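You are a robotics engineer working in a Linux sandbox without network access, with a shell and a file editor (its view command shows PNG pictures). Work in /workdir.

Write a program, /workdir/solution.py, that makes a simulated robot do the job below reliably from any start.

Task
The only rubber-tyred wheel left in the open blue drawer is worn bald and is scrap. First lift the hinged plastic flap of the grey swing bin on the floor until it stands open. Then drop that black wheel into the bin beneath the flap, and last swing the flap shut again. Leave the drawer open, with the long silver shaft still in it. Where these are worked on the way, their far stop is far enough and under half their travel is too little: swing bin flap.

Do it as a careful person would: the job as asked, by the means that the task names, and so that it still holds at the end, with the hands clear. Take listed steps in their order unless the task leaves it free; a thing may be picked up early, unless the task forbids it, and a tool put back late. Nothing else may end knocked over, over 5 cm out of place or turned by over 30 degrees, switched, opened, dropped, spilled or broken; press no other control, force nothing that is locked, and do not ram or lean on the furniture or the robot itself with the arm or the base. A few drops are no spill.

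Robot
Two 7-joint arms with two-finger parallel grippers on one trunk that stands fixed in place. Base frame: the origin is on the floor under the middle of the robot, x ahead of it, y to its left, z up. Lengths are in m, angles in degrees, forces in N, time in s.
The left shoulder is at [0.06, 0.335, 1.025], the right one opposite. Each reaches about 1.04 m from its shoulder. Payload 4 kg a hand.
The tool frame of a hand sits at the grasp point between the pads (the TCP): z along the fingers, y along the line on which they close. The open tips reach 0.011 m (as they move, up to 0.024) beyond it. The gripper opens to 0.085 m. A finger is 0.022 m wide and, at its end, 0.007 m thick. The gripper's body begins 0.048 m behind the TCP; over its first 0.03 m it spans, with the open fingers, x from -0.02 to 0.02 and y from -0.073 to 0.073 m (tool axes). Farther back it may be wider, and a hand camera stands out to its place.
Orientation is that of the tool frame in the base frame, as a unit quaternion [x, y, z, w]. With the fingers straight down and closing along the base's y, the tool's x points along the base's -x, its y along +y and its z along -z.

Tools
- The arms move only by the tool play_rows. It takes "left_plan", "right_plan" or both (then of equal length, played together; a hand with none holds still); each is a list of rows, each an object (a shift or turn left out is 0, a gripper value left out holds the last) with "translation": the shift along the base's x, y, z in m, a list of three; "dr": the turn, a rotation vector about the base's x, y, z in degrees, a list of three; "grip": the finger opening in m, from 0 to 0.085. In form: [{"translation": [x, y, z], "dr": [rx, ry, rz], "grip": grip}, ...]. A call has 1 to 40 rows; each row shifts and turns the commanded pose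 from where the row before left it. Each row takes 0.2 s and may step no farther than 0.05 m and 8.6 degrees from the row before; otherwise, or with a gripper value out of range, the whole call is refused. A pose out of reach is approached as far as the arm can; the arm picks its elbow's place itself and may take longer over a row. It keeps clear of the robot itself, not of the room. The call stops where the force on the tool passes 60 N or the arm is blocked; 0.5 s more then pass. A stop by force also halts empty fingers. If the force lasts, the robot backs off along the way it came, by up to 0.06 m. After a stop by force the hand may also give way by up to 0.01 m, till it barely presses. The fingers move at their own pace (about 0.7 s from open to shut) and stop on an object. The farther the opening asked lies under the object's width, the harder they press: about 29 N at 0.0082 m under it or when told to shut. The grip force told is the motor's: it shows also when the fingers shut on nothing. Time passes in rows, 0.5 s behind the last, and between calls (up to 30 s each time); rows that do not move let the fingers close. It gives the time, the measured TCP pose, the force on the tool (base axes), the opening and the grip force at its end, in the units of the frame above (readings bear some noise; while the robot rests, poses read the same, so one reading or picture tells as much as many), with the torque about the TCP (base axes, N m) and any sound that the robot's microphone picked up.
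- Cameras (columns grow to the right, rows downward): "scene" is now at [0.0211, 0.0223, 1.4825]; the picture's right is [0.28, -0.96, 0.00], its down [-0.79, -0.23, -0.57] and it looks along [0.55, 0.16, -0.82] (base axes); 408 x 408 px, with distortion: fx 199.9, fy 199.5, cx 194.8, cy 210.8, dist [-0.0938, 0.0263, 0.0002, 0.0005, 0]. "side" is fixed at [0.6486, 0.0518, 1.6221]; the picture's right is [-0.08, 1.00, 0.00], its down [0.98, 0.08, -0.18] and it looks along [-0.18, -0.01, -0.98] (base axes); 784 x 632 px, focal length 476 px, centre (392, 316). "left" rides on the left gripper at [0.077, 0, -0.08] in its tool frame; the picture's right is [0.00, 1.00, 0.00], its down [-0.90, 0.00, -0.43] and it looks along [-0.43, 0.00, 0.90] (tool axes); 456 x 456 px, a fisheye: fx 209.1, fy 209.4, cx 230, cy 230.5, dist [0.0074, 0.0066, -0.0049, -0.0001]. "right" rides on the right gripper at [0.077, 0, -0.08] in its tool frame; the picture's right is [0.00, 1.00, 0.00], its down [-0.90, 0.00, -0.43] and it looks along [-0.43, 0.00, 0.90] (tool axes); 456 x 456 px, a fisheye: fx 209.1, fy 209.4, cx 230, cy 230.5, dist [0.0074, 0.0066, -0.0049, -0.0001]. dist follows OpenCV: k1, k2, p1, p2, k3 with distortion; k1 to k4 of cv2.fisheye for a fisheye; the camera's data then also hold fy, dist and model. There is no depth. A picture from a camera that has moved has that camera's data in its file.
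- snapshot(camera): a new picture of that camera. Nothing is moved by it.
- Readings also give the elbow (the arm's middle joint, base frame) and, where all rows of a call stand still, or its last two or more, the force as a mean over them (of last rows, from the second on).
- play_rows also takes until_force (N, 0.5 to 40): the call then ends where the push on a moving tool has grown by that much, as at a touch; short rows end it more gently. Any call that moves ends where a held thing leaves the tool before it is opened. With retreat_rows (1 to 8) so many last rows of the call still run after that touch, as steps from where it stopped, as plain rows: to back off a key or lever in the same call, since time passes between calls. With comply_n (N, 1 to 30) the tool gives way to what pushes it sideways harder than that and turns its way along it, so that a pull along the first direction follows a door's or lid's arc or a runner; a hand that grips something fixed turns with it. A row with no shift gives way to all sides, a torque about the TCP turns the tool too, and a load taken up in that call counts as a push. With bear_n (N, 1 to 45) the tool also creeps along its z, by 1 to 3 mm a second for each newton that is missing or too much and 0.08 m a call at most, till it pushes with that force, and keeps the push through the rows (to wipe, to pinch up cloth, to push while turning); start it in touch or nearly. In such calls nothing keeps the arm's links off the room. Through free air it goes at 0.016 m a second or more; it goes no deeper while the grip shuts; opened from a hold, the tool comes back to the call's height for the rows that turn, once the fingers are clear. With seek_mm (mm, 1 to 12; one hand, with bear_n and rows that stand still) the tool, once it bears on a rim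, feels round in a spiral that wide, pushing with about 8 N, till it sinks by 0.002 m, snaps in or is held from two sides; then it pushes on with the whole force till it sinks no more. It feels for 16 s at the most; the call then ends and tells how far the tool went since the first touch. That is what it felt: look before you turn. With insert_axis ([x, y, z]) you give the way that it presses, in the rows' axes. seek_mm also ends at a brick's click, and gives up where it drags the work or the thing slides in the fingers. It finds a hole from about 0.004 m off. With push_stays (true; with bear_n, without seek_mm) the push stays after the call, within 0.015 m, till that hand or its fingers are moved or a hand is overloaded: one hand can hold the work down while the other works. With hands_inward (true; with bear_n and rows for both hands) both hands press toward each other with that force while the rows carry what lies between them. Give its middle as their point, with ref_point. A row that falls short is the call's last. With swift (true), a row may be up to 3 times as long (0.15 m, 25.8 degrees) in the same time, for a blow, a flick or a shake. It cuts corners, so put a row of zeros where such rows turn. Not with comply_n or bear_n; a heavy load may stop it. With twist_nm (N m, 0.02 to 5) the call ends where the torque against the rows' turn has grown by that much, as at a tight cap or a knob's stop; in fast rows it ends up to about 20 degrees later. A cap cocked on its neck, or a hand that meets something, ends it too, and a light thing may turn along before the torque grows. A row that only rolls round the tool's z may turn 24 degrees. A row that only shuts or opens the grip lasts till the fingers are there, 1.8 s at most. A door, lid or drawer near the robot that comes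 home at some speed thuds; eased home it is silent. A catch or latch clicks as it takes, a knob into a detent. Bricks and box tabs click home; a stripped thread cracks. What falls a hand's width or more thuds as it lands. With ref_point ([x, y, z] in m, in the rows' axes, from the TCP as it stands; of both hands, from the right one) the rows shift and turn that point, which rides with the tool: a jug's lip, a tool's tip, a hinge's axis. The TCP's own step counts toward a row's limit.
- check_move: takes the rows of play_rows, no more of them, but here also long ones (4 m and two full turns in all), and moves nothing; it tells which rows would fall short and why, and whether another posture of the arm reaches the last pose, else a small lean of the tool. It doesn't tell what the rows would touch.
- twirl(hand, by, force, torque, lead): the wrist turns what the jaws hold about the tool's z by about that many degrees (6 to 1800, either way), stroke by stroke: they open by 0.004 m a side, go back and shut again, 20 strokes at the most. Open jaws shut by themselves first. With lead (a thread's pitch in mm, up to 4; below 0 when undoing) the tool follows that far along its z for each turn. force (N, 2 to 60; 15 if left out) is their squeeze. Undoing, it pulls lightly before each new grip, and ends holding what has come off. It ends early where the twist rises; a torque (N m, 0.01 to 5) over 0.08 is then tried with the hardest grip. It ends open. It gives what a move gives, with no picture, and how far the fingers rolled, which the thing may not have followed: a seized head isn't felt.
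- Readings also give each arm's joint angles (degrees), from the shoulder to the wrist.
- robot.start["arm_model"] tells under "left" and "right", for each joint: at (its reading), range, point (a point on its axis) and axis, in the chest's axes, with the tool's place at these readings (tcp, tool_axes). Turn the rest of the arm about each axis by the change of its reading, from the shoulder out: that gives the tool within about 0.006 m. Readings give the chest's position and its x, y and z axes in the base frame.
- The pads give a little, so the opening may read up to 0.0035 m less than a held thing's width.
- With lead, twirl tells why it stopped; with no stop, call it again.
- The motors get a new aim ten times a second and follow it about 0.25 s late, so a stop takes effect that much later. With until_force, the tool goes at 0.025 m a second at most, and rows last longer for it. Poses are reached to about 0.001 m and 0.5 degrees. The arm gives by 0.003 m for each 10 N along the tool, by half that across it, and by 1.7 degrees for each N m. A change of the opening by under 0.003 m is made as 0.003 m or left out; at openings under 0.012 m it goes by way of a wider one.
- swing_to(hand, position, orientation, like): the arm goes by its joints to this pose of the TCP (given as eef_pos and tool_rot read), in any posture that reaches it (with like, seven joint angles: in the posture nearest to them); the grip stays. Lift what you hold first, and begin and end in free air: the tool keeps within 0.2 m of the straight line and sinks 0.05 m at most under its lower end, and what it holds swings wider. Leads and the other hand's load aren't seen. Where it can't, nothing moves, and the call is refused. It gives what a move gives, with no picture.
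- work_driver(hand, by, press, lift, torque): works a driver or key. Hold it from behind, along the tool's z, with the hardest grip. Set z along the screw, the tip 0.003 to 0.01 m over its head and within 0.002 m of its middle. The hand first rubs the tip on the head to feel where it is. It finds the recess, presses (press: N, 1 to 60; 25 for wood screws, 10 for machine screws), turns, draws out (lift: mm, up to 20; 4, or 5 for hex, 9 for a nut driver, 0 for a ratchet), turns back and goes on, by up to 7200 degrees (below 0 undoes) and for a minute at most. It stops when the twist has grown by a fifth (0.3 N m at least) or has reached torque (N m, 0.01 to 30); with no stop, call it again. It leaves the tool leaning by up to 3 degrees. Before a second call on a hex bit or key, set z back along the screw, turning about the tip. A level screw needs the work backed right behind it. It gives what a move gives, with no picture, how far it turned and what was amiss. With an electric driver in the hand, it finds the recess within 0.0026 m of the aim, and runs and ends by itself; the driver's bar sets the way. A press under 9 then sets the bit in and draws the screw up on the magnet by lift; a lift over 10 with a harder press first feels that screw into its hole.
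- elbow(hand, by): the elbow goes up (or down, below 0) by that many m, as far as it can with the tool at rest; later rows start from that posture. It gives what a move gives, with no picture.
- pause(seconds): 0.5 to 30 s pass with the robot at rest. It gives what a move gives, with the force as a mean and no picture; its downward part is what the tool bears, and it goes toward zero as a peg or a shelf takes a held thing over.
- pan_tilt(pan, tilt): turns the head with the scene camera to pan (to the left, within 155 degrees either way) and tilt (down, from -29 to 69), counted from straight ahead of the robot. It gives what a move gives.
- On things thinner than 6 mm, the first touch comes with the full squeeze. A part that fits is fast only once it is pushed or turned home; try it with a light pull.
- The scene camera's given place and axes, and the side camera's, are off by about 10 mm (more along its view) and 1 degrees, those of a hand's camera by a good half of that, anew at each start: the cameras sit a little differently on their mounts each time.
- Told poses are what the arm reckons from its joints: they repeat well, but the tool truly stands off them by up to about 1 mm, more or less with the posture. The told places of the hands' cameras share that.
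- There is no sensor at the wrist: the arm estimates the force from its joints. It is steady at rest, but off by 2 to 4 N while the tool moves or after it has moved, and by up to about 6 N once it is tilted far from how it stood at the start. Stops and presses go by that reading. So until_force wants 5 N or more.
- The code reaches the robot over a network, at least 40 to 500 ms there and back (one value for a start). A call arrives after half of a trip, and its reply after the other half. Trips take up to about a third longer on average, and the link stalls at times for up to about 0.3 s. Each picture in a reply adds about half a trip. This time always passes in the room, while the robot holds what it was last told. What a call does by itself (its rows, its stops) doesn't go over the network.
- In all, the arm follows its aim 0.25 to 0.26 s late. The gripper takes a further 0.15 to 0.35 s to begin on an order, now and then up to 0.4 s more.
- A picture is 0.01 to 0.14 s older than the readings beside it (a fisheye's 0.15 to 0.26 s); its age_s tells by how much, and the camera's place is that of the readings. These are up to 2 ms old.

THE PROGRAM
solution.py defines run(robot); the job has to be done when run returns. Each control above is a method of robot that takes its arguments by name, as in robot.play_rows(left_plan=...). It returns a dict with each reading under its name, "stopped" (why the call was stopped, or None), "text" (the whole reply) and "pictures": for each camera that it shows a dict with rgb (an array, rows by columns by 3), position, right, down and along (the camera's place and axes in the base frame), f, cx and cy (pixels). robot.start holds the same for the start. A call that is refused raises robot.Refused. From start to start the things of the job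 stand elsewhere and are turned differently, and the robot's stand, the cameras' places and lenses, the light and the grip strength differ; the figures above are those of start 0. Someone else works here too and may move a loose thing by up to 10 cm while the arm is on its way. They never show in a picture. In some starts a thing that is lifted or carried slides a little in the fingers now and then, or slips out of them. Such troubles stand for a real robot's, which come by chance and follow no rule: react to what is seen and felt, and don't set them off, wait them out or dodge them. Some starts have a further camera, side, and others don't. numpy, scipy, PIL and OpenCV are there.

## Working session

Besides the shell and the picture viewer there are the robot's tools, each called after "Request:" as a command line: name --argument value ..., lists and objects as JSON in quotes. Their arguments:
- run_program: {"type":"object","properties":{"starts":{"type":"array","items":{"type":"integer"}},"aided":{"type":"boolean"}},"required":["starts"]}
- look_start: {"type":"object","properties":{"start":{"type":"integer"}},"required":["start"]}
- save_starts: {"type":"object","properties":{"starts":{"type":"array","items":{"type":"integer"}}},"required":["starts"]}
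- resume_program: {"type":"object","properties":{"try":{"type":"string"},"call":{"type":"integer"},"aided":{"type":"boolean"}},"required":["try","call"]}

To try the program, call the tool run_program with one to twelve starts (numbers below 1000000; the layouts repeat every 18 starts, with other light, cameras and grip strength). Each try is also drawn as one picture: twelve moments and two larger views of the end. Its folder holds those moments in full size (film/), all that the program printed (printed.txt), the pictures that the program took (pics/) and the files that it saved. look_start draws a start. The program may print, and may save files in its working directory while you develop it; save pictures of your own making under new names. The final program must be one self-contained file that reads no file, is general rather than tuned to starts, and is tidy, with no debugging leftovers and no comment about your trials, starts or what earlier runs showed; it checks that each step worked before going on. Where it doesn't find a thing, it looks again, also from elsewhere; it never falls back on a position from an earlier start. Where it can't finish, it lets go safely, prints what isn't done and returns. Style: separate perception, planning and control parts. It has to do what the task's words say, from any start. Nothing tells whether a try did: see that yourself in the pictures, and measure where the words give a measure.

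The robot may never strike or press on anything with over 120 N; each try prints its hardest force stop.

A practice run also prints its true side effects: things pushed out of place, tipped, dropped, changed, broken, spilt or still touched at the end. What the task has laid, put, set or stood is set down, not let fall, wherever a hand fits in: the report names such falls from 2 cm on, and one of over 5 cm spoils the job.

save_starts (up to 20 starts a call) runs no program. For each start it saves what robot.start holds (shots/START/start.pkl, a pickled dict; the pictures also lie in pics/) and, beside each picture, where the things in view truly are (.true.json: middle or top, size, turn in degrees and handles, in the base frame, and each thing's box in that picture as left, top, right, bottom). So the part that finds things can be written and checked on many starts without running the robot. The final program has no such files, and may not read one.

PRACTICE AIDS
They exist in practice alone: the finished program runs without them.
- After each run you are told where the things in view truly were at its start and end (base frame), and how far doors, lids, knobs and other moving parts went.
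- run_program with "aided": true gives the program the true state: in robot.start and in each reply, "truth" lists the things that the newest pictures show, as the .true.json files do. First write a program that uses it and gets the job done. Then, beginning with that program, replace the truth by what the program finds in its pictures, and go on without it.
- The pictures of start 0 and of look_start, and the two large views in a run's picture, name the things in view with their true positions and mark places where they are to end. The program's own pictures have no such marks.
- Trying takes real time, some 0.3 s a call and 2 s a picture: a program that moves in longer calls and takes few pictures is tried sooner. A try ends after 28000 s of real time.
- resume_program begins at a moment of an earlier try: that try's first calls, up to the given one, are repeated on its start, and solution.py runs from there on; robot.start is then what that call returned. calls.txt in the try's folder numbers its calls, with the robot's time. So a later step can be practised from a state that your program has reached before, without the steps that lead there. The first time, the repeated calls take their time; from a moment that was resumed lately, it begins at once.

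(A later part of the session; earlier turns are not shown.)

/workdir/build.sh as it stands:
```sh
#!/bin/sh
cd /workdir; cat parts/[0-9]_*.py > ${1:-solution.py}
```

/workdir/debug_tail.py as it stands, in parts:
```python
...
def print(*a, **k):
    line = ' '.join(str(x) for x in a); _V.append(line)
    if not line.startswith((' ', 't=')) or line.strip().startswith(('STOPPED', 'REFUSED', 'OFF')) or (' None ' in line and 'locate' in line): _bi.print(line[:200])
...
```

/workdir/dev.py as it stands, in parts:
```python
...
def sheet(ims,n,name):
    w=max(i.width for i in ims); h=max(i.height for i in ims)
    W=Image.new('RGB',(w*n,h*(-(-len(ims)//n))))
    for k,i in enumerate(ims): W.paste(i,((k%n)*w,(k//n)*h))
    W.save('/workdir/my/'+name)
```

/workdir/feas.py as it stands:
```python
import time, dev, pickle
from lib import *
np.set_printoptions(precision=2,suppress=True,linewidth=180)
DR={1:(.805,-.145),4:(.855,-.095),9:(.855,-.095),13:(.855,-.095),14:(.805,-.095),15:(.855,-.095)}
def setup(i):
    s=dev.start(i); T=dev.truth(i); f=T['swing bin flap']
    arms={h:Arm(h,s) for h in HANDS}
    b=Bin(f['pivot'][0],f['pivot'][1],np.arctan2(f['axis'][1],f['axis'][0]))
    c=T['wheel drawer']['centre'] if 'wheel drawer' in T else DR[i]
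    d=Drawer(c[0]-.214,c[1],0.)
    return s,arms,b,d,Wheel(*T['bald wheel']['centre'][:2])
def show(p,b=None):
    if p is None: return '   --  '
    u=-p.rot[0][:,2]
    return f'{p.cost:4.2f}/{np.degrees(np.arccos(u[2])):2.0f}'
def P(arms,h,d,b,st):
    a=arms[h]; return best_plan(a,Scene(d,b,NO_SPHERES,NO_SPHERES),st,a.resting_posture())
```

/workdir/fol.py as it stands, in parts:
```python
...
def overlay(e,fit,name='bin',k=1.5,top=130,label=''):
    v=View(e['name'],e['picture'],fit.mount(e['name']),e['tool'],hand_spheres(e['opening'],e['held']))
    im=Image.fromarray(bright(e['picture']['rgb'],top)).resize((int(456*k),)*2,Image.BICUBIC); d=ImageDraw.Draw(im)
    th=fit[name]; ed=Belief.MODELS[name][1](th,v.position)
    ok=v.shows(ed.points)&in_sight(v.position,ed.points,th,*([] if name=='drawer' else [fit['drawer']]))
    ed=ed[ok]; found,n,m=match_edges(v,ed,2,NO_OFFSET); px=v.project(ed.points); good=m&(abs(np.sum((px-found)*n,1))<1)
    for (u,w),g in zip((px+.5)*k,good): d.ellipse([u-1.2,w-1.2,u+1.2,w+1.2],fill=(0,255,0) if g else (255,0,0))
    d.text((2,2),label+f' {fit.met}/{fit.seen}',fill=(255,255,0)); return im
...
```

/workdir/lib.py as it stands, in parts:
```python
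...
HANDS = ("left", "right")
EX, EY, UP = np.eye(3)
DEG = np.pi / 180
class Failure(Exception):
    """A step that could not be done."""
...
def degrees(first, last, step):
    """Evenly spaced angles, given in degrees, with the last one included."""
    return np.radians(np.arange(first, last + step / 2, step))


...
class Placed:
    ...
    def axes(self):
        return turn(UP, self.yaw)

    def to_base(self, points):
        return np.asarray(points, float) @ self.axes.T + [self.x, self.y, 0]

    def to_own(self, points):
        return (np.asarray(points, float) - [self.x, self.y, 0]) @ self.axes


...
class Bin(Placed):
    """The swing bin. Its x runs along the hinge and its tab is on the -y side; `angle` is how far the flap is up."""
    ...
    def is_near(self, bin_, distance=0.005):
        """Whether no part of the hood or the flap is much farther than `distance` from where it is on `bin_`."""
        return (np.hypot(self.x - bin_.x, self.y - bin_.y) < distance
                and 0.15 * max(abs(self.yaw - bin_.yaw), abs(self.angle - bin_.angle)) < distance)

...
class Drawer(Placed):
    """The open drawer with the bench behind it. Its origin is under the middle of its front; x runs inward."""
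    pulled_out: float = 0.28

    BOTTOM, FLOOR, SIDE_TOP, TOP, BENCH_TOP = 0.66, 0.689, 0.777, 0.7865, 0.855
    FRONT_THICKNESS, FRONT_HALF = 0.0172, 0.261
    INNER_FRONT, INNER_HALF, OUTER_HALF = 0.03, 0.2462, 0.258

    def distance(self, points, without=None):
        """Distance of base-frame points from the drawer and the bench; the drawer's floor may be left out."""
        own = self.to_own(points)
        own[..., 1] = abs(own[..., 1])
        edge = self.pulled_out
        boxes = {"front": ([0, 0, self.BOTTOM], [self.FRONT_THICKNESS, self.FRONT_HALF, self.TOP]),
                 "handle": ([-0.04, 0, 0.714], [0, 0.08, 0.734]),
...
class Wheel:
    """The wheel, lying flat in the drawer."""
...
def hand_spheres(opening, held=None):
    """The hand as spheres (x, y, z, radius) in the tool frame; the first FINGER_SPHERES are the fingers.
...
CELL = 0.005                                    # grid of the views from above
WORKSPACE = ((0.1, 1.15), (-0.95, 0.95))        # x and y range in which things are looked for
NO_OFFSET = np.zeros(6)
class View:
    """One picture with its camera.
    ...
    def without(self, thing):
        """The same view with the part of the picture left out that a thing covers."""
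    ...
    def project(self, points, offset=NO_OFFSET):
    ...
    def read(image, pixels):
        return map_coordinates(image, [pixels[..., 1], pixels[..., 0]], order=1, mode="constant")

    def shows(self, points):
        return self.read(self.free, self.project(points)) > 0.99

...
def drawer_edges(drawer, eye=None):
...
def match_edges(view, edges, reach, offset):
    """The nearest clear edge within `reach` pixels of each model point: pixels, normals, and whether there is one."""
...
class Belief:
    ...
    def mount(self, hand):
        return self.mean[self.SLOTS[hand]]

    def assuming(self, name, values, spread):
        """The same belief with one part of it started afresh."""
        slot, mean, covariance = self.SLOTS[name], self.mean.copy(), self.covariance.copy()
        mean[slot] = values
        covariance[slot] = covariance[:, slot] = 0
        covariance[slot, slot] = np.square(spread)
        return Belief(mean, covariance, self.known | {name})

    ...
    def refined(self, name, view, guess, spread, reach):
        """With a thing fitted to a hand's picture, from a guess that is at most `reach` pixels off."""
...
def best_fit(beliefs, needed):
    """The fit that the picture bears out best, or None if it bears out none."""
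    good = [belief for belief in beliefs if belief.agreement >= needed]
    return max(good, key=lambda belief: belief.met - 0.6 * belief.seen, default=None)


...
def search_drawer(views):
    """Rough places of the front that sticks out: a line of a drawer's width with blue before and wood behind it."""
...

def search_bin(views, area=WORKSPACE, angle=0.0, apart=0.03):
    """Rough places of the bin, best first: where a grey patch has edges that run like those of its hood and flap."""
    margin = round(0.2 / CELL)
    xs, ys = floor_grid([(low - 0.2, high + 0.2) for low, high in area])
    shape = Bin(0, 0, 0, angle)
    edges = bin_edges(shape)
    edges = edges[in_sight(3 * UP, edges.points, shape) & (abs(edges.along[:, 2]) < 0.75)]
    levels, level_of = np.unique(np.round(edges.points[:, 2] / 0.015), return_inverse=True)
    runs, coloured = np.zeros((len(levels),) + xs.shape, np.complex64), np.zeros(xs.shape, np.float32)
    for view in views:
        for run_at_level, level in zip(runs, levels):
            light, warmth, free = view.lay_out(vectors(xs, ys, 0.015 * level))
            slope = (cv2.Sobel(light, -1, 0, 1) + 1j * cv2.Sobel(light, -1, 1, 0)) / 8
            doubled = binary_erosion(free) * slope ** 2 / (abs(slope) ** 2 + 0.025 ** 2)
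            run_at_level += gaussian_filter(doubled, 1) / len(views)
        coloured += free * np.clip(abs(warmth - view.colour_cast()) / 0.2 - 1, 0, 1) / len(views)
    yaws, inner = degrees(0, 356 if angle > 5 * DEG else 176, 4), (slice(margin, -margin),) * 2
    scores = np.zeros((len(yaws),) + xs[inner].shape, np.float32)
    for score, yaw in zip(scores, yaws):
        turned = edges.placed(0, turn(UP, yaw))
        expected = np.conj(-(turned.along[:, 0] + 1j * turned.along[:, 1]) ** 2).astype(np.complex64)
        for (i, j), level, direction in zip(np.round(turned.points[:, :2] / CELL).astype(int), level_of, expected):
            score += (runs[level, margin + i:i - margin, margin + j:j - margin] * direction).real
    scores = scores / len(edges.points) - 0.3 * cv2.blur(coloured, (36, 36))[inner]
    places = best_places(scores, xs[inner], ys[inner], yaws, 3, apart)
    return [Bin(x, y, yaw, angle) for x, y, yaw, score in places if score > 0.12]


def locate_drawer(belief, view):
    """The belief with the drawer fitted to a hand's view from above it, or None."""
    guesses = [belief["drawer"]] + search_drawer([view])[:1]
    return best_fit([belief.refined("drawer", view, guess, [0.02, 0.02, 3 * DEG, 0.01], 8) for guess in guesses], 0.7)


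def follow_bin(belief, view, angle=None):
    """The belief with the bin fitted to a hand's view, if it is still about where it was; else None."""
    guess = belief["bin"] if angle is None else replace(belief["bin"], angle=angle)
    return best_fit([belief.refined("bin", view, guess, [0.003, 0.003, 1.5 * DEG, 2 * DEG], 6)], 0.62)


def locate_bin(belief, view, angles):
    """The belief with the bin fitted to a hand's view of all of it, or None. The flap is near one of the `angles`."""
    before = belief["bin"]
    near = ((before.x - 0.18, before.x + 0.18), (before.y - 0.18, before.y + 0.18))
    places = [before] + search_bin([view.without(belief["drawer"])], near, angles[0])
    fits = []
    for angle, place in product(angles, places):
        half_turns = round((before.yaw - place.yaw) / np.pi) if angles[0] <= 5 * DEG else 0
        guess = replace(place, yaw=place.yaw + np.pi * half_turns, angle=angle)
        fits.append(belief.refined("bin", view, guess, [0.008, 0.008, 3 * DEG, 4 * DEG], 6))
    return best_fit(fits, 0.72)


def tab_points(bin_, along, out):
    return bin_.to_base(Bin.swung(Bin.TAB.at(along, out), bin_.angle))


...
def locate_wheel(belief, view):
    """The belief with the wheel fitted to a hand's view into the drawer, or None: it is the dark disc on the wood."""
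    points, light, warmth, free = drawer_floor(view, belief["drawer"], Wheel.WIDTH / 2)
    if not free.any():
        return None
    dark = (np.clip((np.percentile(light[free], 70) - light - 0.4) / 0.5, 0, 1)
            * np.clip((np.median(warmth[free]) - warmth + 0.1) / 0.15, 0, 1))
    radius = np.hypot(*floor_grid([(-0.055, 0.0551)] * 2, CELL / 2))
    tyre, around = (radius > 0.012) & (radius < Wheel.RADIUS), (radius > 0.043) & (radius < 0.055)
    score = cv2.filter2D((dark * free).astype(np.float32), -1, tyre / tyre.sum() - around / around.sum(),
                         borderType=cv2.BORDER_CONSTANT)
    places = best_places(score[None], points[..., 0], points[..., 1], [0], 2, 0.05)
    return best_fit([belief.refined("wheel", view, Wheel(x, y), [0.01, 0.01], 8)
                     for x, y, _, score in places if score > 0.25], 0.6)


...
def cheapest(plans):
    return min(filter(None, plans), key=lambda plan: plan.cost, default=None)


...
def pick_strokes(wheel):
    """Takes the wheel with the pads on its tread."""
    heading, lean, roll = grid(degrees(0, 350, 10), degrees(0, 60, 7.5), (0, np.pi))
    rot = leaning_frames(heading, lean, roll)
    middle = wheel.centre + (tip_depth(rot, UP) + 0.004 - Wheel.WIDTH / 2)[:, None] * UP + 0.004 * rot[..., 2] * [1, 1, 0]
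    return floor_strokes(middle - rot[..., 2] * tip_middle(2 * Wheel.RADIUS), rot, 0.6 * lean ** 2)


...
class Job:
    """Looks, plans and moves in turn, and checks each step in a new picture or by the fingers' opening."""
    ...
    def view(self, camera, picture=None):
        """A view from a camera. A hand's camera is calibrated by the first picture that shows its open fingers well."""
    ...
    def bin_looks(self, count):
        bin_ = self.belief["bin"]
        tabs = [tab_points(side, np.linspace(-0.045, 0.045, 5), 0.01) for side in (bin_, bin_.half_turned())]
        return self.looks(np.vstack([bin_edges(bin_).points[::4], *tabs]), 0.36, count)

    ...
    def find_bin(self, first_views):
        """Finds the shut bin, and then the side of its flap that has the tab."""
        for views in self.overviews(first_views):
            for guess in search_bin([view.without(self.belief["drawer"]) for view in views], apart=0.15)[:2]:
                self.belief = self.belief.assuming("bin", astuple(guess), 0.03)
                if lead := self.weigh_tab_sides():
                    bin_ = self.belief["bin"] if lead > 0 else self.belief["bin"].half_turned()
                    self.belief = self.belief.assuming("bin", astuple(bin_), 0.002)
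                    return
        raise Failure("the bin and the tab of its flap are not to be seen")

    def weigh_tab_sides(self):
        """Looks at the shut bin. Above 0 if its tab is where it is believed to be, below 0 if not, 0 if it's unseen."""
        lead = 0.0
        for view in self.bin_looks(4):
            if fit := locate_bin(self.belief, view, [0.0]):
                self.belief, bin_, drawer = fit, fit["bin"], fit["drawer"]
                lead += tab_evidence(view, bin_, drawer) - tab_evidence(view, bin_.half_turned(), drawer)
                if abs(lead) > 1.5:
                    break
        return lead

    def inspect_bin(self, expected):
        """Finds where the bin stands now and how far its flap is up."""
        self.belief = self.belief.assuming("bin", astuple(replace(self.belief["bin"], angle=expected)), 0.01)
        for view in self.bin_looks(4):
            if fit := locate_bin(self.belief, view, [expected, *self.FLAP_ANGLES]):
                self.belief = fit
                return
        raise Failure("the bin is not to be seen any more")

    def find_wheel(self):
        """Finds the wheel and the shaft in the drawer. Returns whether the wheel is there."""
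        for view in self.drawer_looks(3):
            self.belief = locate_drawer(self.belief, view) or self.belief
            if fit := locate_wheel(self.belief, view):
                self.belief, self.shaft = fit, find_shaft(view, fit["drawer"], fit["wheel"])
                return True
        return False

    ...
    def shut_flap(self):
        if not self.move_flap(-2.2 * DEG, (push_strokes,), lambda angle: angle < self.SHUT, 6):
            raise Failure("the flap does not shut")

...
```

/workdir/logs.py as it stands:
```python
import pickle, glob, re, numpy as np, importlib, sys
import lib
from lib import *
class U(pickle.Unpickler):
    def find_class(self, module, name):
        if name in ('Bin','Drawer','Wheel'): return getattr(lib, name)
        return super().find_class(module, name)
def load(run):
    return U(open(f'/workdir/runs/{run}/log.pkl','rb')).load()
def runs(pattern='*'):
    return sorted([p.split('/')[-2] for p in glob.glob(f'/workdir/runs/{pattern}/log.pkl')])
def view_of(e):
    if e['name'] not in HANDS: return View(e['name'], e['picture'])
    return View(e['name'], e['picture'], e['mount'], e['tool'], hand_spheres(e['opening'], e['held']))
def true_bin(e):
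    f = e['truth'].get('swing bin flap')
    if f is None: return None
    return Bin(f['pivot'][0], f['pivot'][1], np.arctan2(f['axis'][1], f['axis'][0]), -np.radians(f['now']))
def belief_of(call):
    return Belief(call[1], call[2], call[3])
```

View /workdir/my/t36.png

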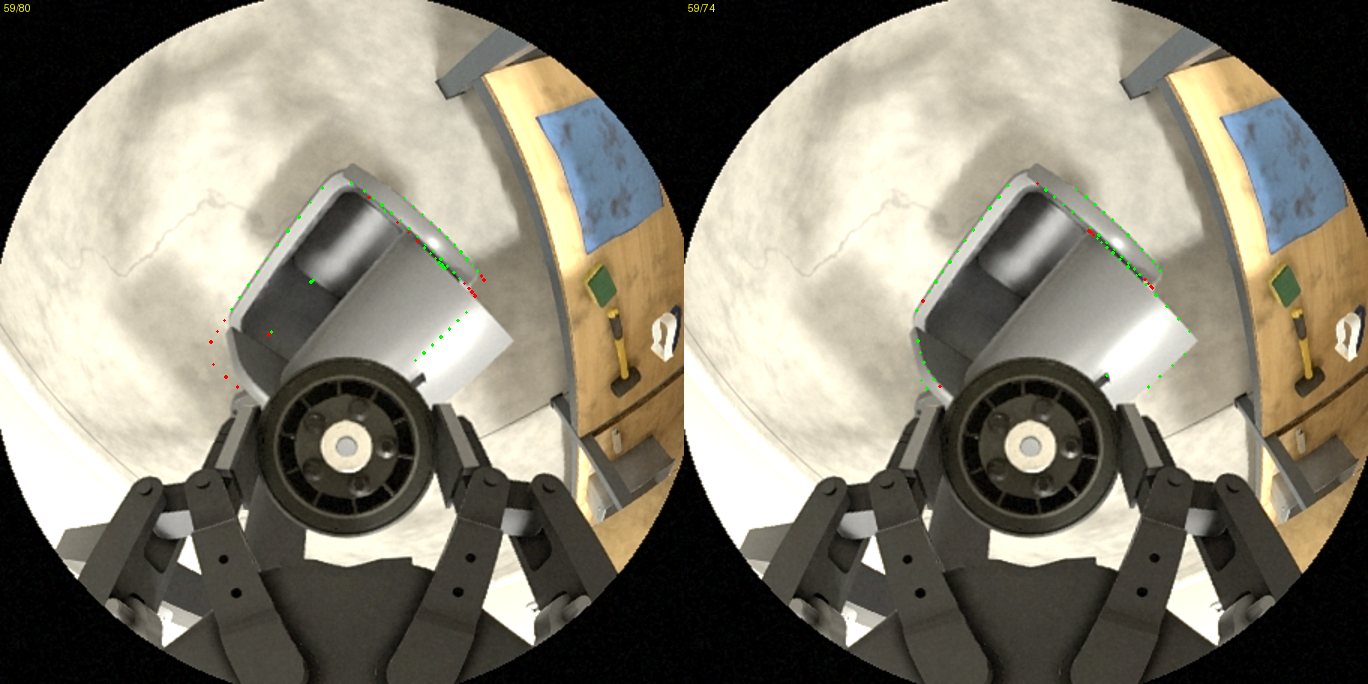

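```bash
cd /workdir && python - <<'EOF'
def rep(a,b,cnt=1):
    global s
    assert s.count(a)==cnt,(a,s.count(a))
    s=s.replace(a,b)
p='parts/2_perception.py'; s=open(p).read()
rep('''def search_bin(views, area=WORKSPACE, angle=0.0, apart=0.03):
    """Rough places of the bin, best first: where a grey patch has edges that run like those of its hood and flap."""
    margin = round(0.2 / CELL)
''','''def search_bin(views, before=None):
    """Rough places of the bin, best first: where a grey patch has edges that run like those of its hood and flap.

    It is looked for all over the workspace with its flap shut, or else around where and as it was `before`.
    """
    area, yaws, angle, apart = WORKSPACE, degrees(0, 176, 4), 0.0, 0.15
    if before:
        area = [(middle - 0.16, middle + 0.16) for middle in (before.x, before.y)]
        yaws, angle, apart = before.yaw + degrees(-60, 60, 4), before.angle, 0.02
    margin = round(0.2 / CELL)
''')
rep('''    yaws, inner = degrees(0, 356 if angle > 5 * DEG else 176, 4), (slice(margin, -margin),) * 2
''','''    inner = (slice(margin, -margin),) * 2
''')
a=s.index('def locate_bin'); b=s.index('def tab_points')
s=s[:a]+'''def locate_bin(belief, view, other_angles=()):
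    """The belief with the bin fitted to a hand's view of all of it, or None. The flap may be at `other_angles`."""
    before = belief["bin"]
    guesses = [before] + search_bin([view.without(belief["drawer"])], before)
    guesses += [replace(guess, angle=angle) for guess, angle in product(guesses[:2], other_angles)]
    return best_fit([belief.refined("bin", view, guess, [0.008, 0.008, 3 * DEG, 4 * DEG], 6) for guess in guesses], 0.72)


'''+s[b:]
rep('''def follow_bin(belief, view, angle=None):
    """The belief with the bin fitted to a hand's view, if it is still about where it was; else None."""
    guess = belief["bin"] if angle is None else replace(belief["bin"], angle=angle)
    return best_fit([belief.refined("bin", view, guess, [0.003, 0.003, 1.5 * DEG, 2 * DEG], 6)], 0.62)
''','''def follow_bin(belief, view):
    """The belief with the bin fitted to a hand's view, if it is still about where it was; else None."""
    return best_fit([belief.refined("bin", view, belief["bin"], [0.003, 0.003, 1.5 * DEG, 2 * DEG], 6)], 0.62)
''')
open(p,'w').write(s)
p='parts/5_job.py'; s=open(p).read()
rep('''for view in views], apart=0.15)[:2]''','''for view in views])[:2]''')
rep('locate_bin(self.belief, view, [0.0])','locate_bin(self.belief, view)')
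a=s.index('    def inspect_bin'); b=s.index('    def find_wheel')
s=s[:a]+'''    def inspect_bin(self, expected):
        """Finds where the bin stands now and how far its flap is up. Where it has moved, a second look has to agree."""
        self.belief = self.belief.assuming("bin", astuple(replace(self.belief["bin"], angle=expected)), 0.01)
        for _ in range(4):
            before = self.belief["bin"]
            fit = next(filter(None, (locate_bin(self.belief, view, self.FLAP_ANGLES) for view in self.bin_looks(4))), None)
            if fit is None:
                break
            self.belief = fit
            if fit["bin"].is_near(replace(before, angle=fit["bin"].angle), 0.015):
                return
        raise Failure("the bin is not to be seen any more")

'''+s[b:]
open(p,'w').write(s)
EOF
./build.sh lib.py
cat > mov.py <<'EOF'
from logs import *
import time
rng=np.random.default_rng(int(sys.argv[2]) if len(sys.argv)>2 else 0); n=0; bad=0
for r in runs(sys.argv[1]):
    for k,e in enumerate(load(r)):
        for c in e.get('calls',[]):
            tb=true_bin(e)
            if c[0]!='locate_bin' or tb is None: continue
            b=belief_of(c); v=view_of(e)
            a=rng.uniform(0,6.3); d=rng.uniform(.02,.1); g=Bin(tb.x+d*np.cos(a),tb.y+d*np.sin(a),tb.yaw+rng.uniform(-40,40)*DEG,tb.angle+rng.normal()*1.5*DEG)
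            t=time.time(); f=locate_bin(b.assuming('bin',astuple(g),.01),v,Job.FLAP_ANGLES); n+=1
            if f is None: print(r,k,'None',round(np.degrees(tb.angle))); bad+=1; continue
            x=f['bin']; er=np.round([(x.x-tb.x)*1e3,(x.y-tb.y)*1e3,(np.degrees(x.yaw-tb.yaw)+180)%360-180,np.degrees(x.angle-tb.angle)],1)
            if abs(er).max()>6: print(r,k,f.met,f.seen,er,round(np.degrees(tb.angle))); bad+=1
print(n,bad,time.time()-t)
EOF
(python mov.py '00[6-9]*' & python mov.py '01[02]*'; wait)
```

```text
010_start20 6 None 61
010_start26 10 None 61
012_start46 8 104 125 [ 0.2  7.  -0.4 -1.3] 62
87 3 1.8084380626678467
008_start12 8 None 62
008_start7 9 None 0
008_start8 6 144 161 [ 6.6 -1.8  0.2 -0.7] 0
009_start15 10 None 0
009_start15 11 None 0
009_start15 20 None 0
009_start15 28 None 0
009_start15 30 None 0
009_start15 31 None 0
009_start15 38 None 0
009_start15 39 None 0
009_start15 40 None 0
009_start15 41 None 0
009_start17 8 None 61
145 14 1.7534871101379395
```

```bash
cd /workdir && cat > drw2.py <<'EOF'
from fol import *
ims=[]; ag=[]
for r in runs('01*'):
    for k,e in enumerate(load(r)):
        for c in e.get('calls',[]):
            if c[0]=='locate_drawer':
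                b=belief_of(c); v=view_of(e)
                gs=[b["drawer"]] + search_drawer([v])[:1]
                f=best_fit([b.refined("drawer", v, g, [0.02, 0.02, 3 * DEG, 0.01], 8) for g in gs],0)
                ag.append(f.agreement); d=f['drawer']
                if f.agreement<.76:
                    print(r,k,f.met,f.seen,np.round([d.x,d.y,np.degrees(d.yaw),d.pulled_out],4)); ims.append(overlay(e,f,'drawer',k=1.4,top=200,label=f'{r} {k}'))
print(np.percentile(ag,[0,5,25,50,75]))
sheet(ims[:6],3,'drw2.png')
EOF
python drw2.py
```

```text
010_start15 3 72 103 [ 0.6471 -0.0952  0.1008  0.2786]
010_start26 3 79 104 [ 0.6041 -0.1442 -0.5098  0.2672]
010_start27 3 73 104 [ 0.6451 -0.1451  0.1318  0.2804]
010_start27 7 80 113 [ 0.6451 -0.1445 -0.0249  0.2804]
010_start27 9 80 113 [ 0.6458 -0.1442  0.0251  0.2792]
011_start102 7 80 112 [ 0.5951 -0.1478  0.4524  0.2801]
011_start104 7 85 112 [ 0.5939 -0.0947  0.2937  0.2784]
011_start108 7 74 112 [ 0.5934 -0.1435 -0.0206  0.2785]
012_start36 7 81 112 [ 0.5934 -0.1442 -0.1018  0.2783]
012_start41 3 57 100 [ 0.5937 -0.1038 -0.1416  0.2805]
012_start42 3 81 107 [ 0.6029 -0.0922 -0.0279  0.2665]
012_start46 3 64 105 [ 0.6082 -0.0976  0.216   0.2628]
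012_start46 9 76 112 [ 0.5933 -0.0962  0.3155  0.2799]
012_start46 14 85 112 [ 0.5931 -0.093  -0.3557  0.28  ]
[0.57       0.6939147  0.81332217 0.86486486 0.90407509]
```

View /workdir/my/drw2.png

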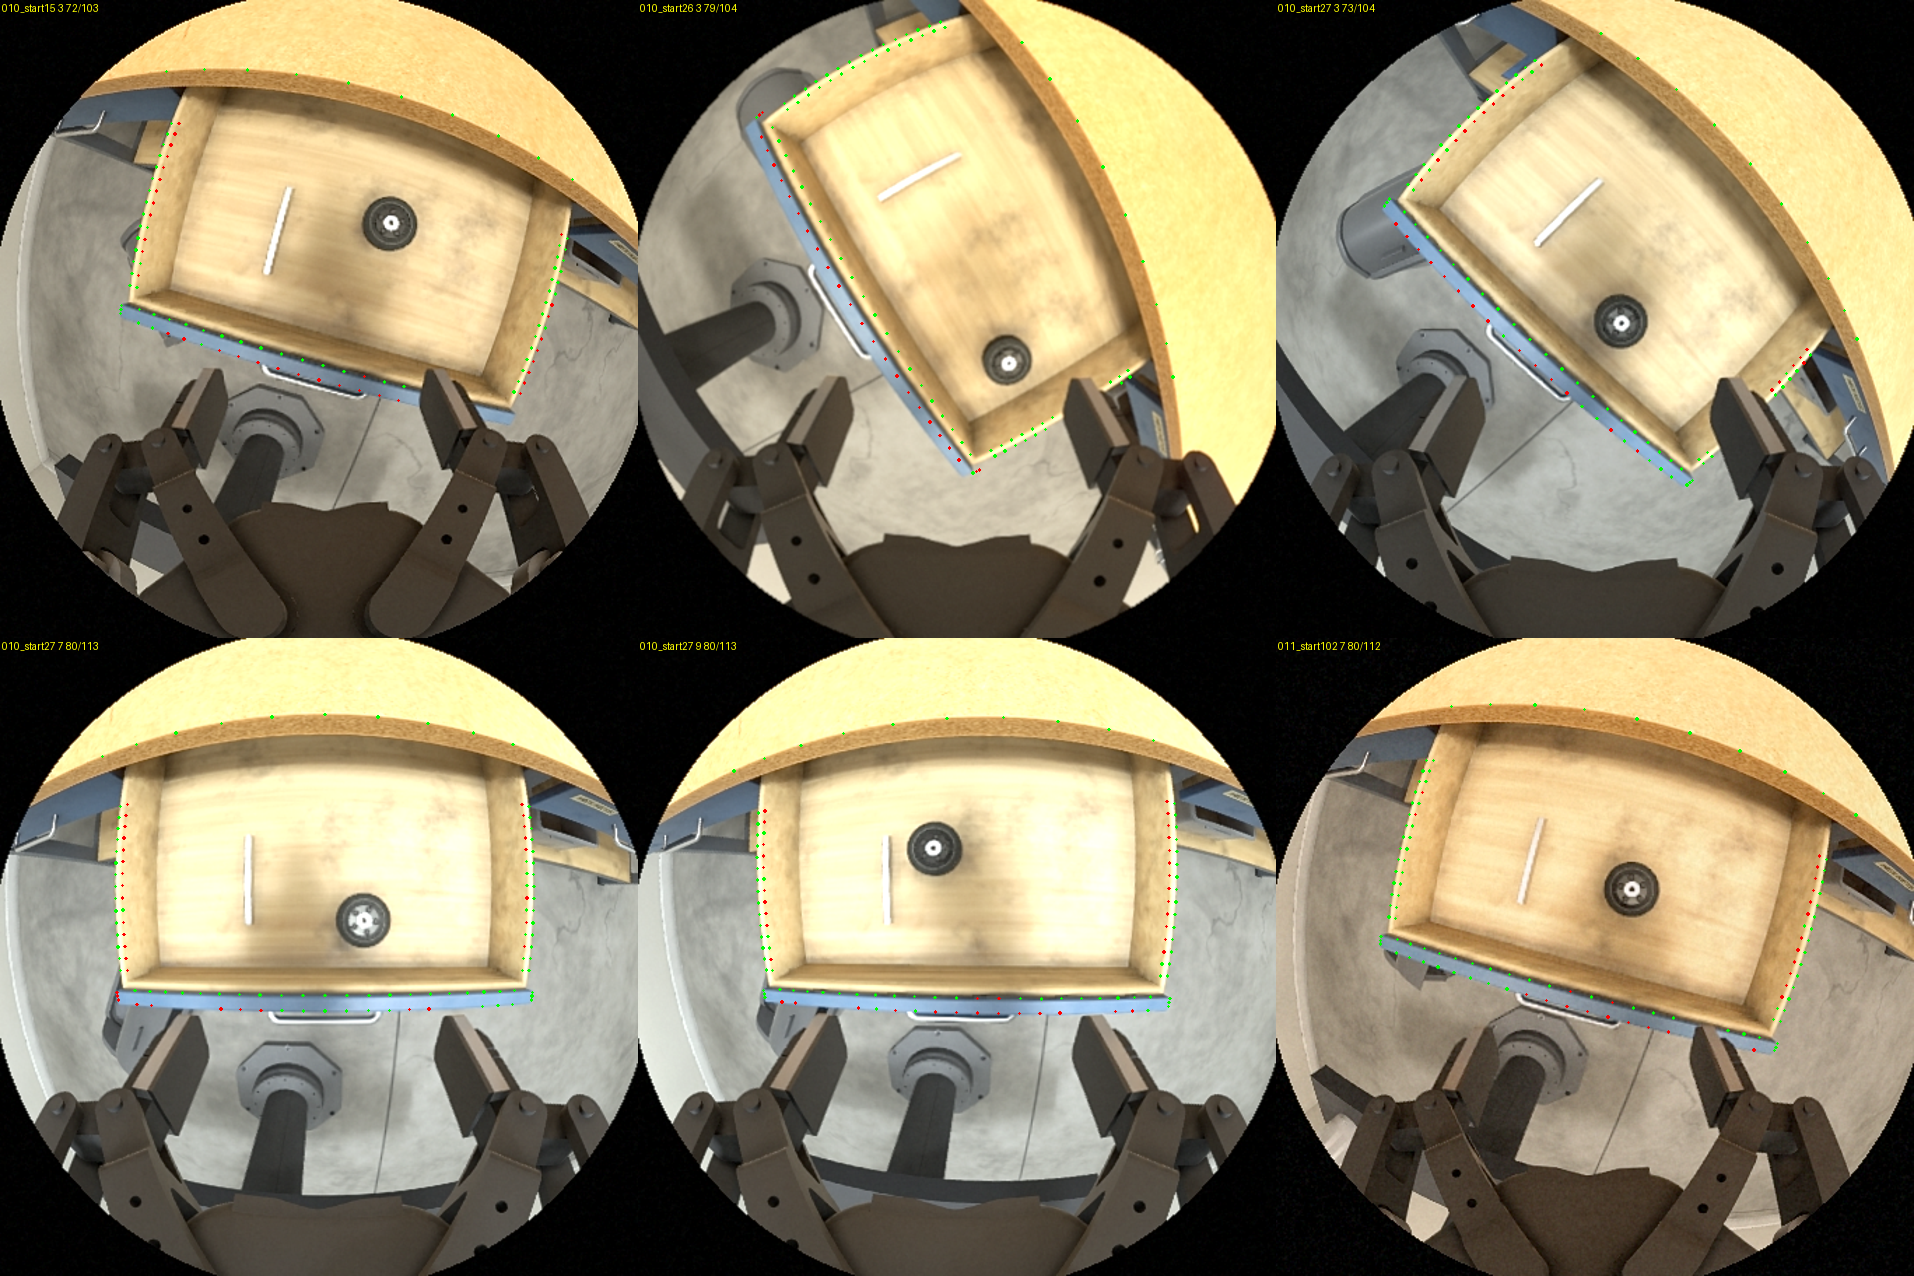

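```bash
cd /workdir && cat > drw3.py <<'EOF'
from logs import *
import lib,time
def variant_old(b,v):
    gs=[b["drawer"]] + search_drawer([v])[:1]
    return best_fit([b.refined("drawer", v, g, [0.02, 0.02, 3 * DEG, 0.01], 8) for g in gs],0)
def variant_new(b,v):
    f=variant_old(b,v); d=f['drawer']
    gs=[replace(d,x=d.x+dx,y=d.y+dy,pulled_out=d.pulled_out-dx) for dx,dy in product((-.01,0,.01),(-.008,0,.008))]
    return best_fit([f]+[b.refined("drawer", v, g, [0.01, 0.01, 2 * DEG, 0.01], 4) for g in gs],0)
R={'old':[],'new':[]}; res=[]
for r in runs('01*'):
    for k,e in enumerate(load(r)):
        for c in e.get('calls',[]):
            if c[0]=='locate_drawer':
                b=belief_of(c); v=view_of(e)
                for n,fn in (('old',variant_old),('new',variant_new)):
                    f=fn(b,v); d=f['drawer']
                    R[n].append([f.agreement,((d.x-.591+.025)%.05-.025)*1e3,((d.y+.095+.025)%.05-.025)*1e3,np.degrees(d.yaw),(d.pulled_out-.28)*1e3])
                vv=View(e['name'],e['picture'],f.mount(e['name']),e['tool'],hand_spheres(e['opening'],e['held']))
                ed=drawer_edges(d); ok=vv.shows(ed.points); found,nn,m=match_edges(vv,ed,3,NO_OFFSET); px=vv.project(ed.points)
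                own=d.to_own(ed.points); outw=np.where((abs(d.axes[:,0]@ed.along.T)>.9)[:,None],np.sign(own[:,1:2])*EY,EX)@d.axes.T
                s=np.sum((vv.project(ed.points+.001*outw)-px)*nn,1)
                res.append(np.where(ok&m,np.sum((found-px)*nn,1)/s,np.nan))
np.set_printoptions(precision=2,suppress=True,linewidth=200)
for n in R: print(n); print(np.percentile(R[n],[0,5,50,95,100],axis=0))
print(np.nanmedian(res,0)); print(np.isnan(res).mean(0))
EOF
python drw3.py
```

```text
old
[[  0.57  -0.14  -8.78  -0.62 -17.22]
 [  0.69   0.78  -1.87  -0.48  -2.94]
 [  0.86   2.87   0.58   0.03  -0.76]
 [  0.95   5.13   2.69   0.38   0.55]
 [  1.    17.19   3.47   0.67   1.58]]
new
[[  0.62  -0.46  -2.76  -0.61 -15.26]
 [  0.71   0.4   -1.52  -0.4   -2.76]
 [  0.87   2.7    0.48   0.04  -0.76]
 [  0.96   4.43   2.47   0.37   0.55]
 [  1.    16.74   3.47   0.67   1.58]]
[ 0.46  0.46  0.46  0.44  0.79  0.8   1.18  1.09  1.17  0.99  0.86  0.78  0.76  0.61  0.41  0.41  0.4   0.41  0.41  0.42  0.42  0.    0.    0.    0.26  0.6   0.   -1.42 -1.38 -1.35 -1.09 -1.16 -1.27
 -1.25 -1.23 -1.23 -1.16 -1.01 -1.19 -1.19 -1.59 -1.6  -1.61 -1.64 -1.68 -1.58 -1.72 -1.66  0.    0.    0.    0.    0.    0.    0.    0.    0.    0.    0.    1.13  1.21  1.4   1.29  1.37  1.65  1.65
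  1.65  1.26  1.28  1.28  1.29  1.29  1.34  1.26 -1.77 -1.74 -1.74 -1.53 -1.73 -1.72 -1.34 -1.29 -1.31 -1.28 -1.3  -1.26 -0.67 -0.6   0.    1.17  1.69  1.06  1.25  1.62  1.13  1.74  1.26  1.23  1.36
  1.63  1.66  1.12  1.1   1.23 -1.34 -1.33 -1.26 -1.19 -1.2  -1.31 -1.2  -1.26 -1.47 -1.17 -1.82 -1.73 -1.32 -1.2  -0.67]
[0.13 0.28 0.38 0.39 0.17 0.01 0.   0.   0.   0.   0.   0.   0.   0.   0.   0.   0.   0.03 0.05 0.04 0.03 0.17 0.11 0.11 0.05 0.05 0.05 0.32 0.39 0.41 0.42 0.11 0.03 0.01 0.01 0.01 0.03 0.05 0.05
 0.   0.   0.   0.   0.04 0.07 0.08 0.05 0.05 0.14 0.07 0.01 0.   0.   0.   0.   0.   0.01 0.38 0.87 0.03 0.07 0.17 0.24 0.24 0.28 0.32 0.36 0.29 0.2  0.21 0.18 0.13 0.09 0.07 0.05 0.12 0.2  0.26
 0.29 0.29 0.34 0.34 0.28 0.18 0.21 0.2  0.13 0.08 0.07 0.   0.   0.01 0.   0.01 0.01 0.03 0.03 0.05 0.   0.04 0.05 0.04 0.05 0.05 0.01 0.01 0.   0.01 0.01 0.01 0.03 0.03 0.03 0.03 0.04 0.04 0.04
 0.04 0.05]
```

```bash
cd /workdir && sed -i 's/FRONT_THICKNESS, FRONT_HALF = 0.0172, 0.261/FRONT_THICKNESS, FRONT_HALF = 0.0192, 0.261/; s/INNER_FRONT, INNER_HALF, OUTER_HALF = 0.03, 0.2462, 0.258/INNER_FRONT, INNER_HALF, OUTER_HALF = 0.031, 0.2475, 0.2567/' parts/1_shapes.py && ./build.sh lib.py && sed -i 's/product((-.01,0,.01),(-.008,0,.008))/product((-.015,0,.015),(-.008,0,.008))/' drw3.py && python drw3.py
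```

```text
old
[[  0.61  -1.28  -9.83  -0.54 -23.6 ]
 [  0.85  -0.46  -1.71  -0.31  -3.45]
 [  0.97   1.42   0.11   0.03   0.55]
 [  1.     2.94   2.17   0.36   1.43]
 [  1.    17.66   3.26   0.64   2.78]]
new
[[  0.62  -1.96  -2.77  -0.54 -23.6 ]
 [  0.93  -0.6   -1.61  -0.28  -0.57]
 [  0.97   1.17   0.07   0.03   0.55]
 [  1.     2.55   2.02   0.36   1.43]
 [  1.     3.07   3.26   0.64   2.78]]
[ 0.    0.    0.    0.    0.    0.    0.41  0.4   0.4   0.39  0.39  0.37  0.    0.    0.    0.    0.    0.    0.    0.    0.   -0.6   0.   -0.6   0.    0.65  0.    0.    0.    0.    0.    0.    0.
  0.    0.   -0.83 -0.42 -0.42 -0.4  -0.38  0.    0.    0.   -0.4   0.    0.    0.    0.    0.    0.    0.    0.    0.    0.    0.    0.    0.    0.    0.24 -0.57  0.    0.56  0.    0.    0.28  0.55
  0.    0.    0.    0.    0.    0.    0.    0.   -0.6  -0.58 -0.58 -0.58 -0.59 -0.58 -0.57 -0.57 -0.57  0.    0.    0.    0.    0.65  0.93  0.    0.55  0.    0.    0.57  0.    0.58  0.54  0.    0.
  0.25  0.56  0.   -0.48  0.    0.    0.    0.    0.    0.    0.    0.    0.    0.    0.   -0.59 -0.59  0.    0.    0.  ]
[0.12 0.28 0.38 0.41 0.18 0.01 0.   0.   0.   0.   0.   0.   0.   0.   0.   0.   0.01 0.04 0.05 0.04 0.03 0.17 0.11 0.08 0.04 0.04 0.03 0.33 0.39 0.41 0.42 0.11 0.01 0.01 0.03 0.01 0.   0.   0.
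 0.   0.   0.   0.   0.04 0.07 0.08 0.05 0.05 0.14 0.07 0.01 0.   0.   0.   0.   0.   0.01 0.36 0.87 0.03 0.04 0.16 0.24 0.24 0.26 0.32 0.34 0.29 0.18 0.2  0.18 0.13 0.08 0.05 0.04 0.12 0.2  0.26
 0.28 0.29 0.33 0.34 0.29 0.18 0.21 0.2  0.13 0.08 0.08 0.   0.   0.   0.   0.01 0.   0.01 0.01 0.03 0.   0.03 0.03 0.03 0.04 0.04 0.01 0.01 0.   0.01 0.01 0.01 0.03 0.03 0.03 0.04 0.04 0.04 0.04
 0.03 0.05]
```

```bash
cd /workdir && python - <<'EOF'
def rep(a,b,cnt=1):
    global s
    assert s.count(a)==cnt,(a,s.count(a))
    s=s.replace(a,b)
p='parts/2_perception.py'; s=open(p).read()
a=s.index('def locate_drawer'); b=s.index('def follow_bin')
s=s[:a]+'''def locate_drawer(belief, view):
    """The belief with the drawer fitted to a hand's view from above it, or None.

    Its edges run close beside one another, so the fit is repeated from guesses all around the first one.
    """
    spread = [0.02, 0.02, 3 * DEG, 0.01]
    guesses = [belief["drawer"]] + search_drawer([view])[:1]
    rough = best_fit([belief.refined("drawer", view, guess, spread, 8) for guess in guesses], 0)["drawer"]
    guesses = [replace(rough, x=rough.x + dx, y=rough.y + dy, pulled_out=rough.pulled_out - dx)
               for dx, dy in product((0, -0.015, 0.015), (0, -0.008, 0.008))]
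    return best_fit([belief.refined("drawer", view, guess, spread, 4) for guess in guesses], 0.78)


'''+s[b:]
rep('if score > 0.25], 0.6)','if score > 0.25], 0.7)')
open(p,'w').write(s)
p='parts/5_job.py'; s=open(p).read()
rep('-2.2 * DEG','-2.6 * DEG')
open(p,'w').write(s)
EOF
./build.sh lib.py
cat > pmap.py <<'EOF'
from feas import *
import sys
i=int(sys.argv[1]); s,arms,b,d,w=setup(i); b=replace(b,angle=60*DEG); print(i,d)
for x in (0.38,0.34,0.30,0.26,0.2,0.12,0.09,0.075,0.067):
    row=''
    for y in (0.212,0.195,0.17,0.1,0,-0.1,-0.17,-0.195,-0.212):
        ww=Wheel(*d.to_base([x,y,0])[:2]); st=pick_strokes(ww)
        p=cheapest(P(arms,h,d,b,st) for h in HANDS); row+=' '+(p.hand[0] if p else ' ')+show(p)
    print(f'{x:.3f}',row,flush=True)
EOF
(python pmap.py 0 > m0.txt & python pmap.py 9 > m9.txt; wait); cat m0.txt m9.txt
```

```text
0 Drawer(x=0.5910000000000001, y=-0.145, yaw=0.0, pulled_out=0.28)
0.380      --       --       --       --       --       --       --       --       --  
0.340      --       --       --       --       --       --       --       --       --  
0.300      --       --       --       --       --       --       --       --       --  
0.260      --   r2.24/52 r0.70/52 r0.55/38 r0.54/38 r0.53/38 r0.74/38 r2.34/52     --  
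0.200  r1.67/52 r0.48/38 r0.34/30 r0.26/23 r0.26/23 r0.26/23 r0.29/23 r0.40/30 r1.37/30
0.120  r2.38/38 r1.45/15 r0.42/15 r0.15/ 8 r0.14/ 8 r0.12/ 0 r0.25/ 8 r0.82/15 r1.35/23
0.090      --       --   r2.64/ 8 r0.95/ 0 r0.31/ 8 r0.14/ 8 r1.90/ 8     --       --  
0.075      --       --       --   r1.96/ 8 r0.48/ 8 r0.42/ 8 r2.77/15     --       --  
0.067      --       --       --   r1.63/ 0 r1.03/ 8 r0.59/15     --       --       --  
9 Drawer(x=0.641, y=-0.095, yaw=0.0, pulled_out=0.28)
0.380      --       --       --       --       --       --       --       --       --  
0.340      --       --       --       --       --       --       --       --       --  
0.300      --       --       --       --       --       --       --       --       --  
0.260      --   r3.66/60 r1.13/52 l0.68/52 r0.68/52 r0.54/38 r0.84/52 r2.47/52     --  
0.200      --   r0.83/52 r0.57/45 l0.42/38 r0.32/30 r0.30/23 r0.41/30 r0.86/45     --  
0.120      --   l2.88/23 l1.59/15 l0.72/15 r0.42/15 r0.15/ 8 r0.36/ 8 r1.41/15 r2.17/15
0.090      --       --   l2.93/ 8 l3.47/ 8 r2.58/ 0 r0.95/ 0 r2.60/ 0     --       --  
0.075      --       --       --   l2.74/ 8 r2.42/ 8 r2.48/ 8     --       --       --  
0.067      --       --       --       --   r1.94/ 0 r2.06/ 0     --       --       --  
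```

```bash
cd /workdir && ./build.sh lib.py; python -m pyflakes lib.py 2>&1 | head; awk 'length>120 {print FILENAME": "FNR": "length": "$0}' parts/*.py; python - <<'EOF'
import ast,re,collections
src=open('/workdir/lib.py').read(); t=ast.parse(src)
names=set()
for n in ast.walk(t):
    if isinstance(n,(ast.FunctionDef,ast.ClassDef)): names.add(n.name)
    if isinstance(n,ast.Name) and isinstance(n.ctx,ast.Store): names.add(n.id)
    if isinstance(n,ast.alias): names.add(n.asname or n.name)
    if isinstance(n,ast.arg): names.add(n.arg)
    if isinstance(n,ast.Attribute) and isinstance(n.ctx,ast.Store): names.add(n.attr)
print([n for n in names if len(re.findall(r'\b'+n+r'\b',src))<2])
for f in ast.walk(t):
    if isinstance(f,ast.FunctionDef):
        used={n.id for n in ast.walk(f) if isinstance(n,ast.Name) and isinstance(n.ctx,ast.Load)}
        st={n.id for n in ast.walk(f) if isinstance(n,ast.Name) and isinstance(n.ctx,ast.Store)}|{a.arg for a in f.args.args}
        u=st-used-{'_','self','cls'}
        if u: print(f.name,u)
EOF
```

```text
python3.13: No module named pyflakes
parts/2_perception.py: 162: 122:     """The tyre's outline, where the lines of sight graze its shoulders. Blur makes a dark thing look a little smaller."""
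parts/2_perception.py: 397: 121:     return best_fit([belief.refined("bin", view, guess, [0.008, 0.008, 3 * DEG, 4 * DEG], 6) for guess in guesses], 0.72)
parts/3_planning.py: 306: 122:     middle = wheel.centre + (tip_depth(rot, UP) + 0.004 - Wheel.WIDTH / 2)[:, None] * UP + 0.004 * rot[..., 2] * [1, 1, 0]
parts/5_job.py: 161: 123:             fit = next(filter(None, (locate_bin(self.belief, view, self.FLAP_ANGLES) for view in self.bin_looks(4))), None)
parts/5_job.py: 246: 121:                 drop = self.plan(hand, drop_strokes(self.belief["bin"], (wheel.centre - pick.position[2]) @ pick.rot[2]))
['__add__', 'field']
bin_edges {'eye'}
drawer_edges {'eye'}
search_bin {'run_at_level'}
```

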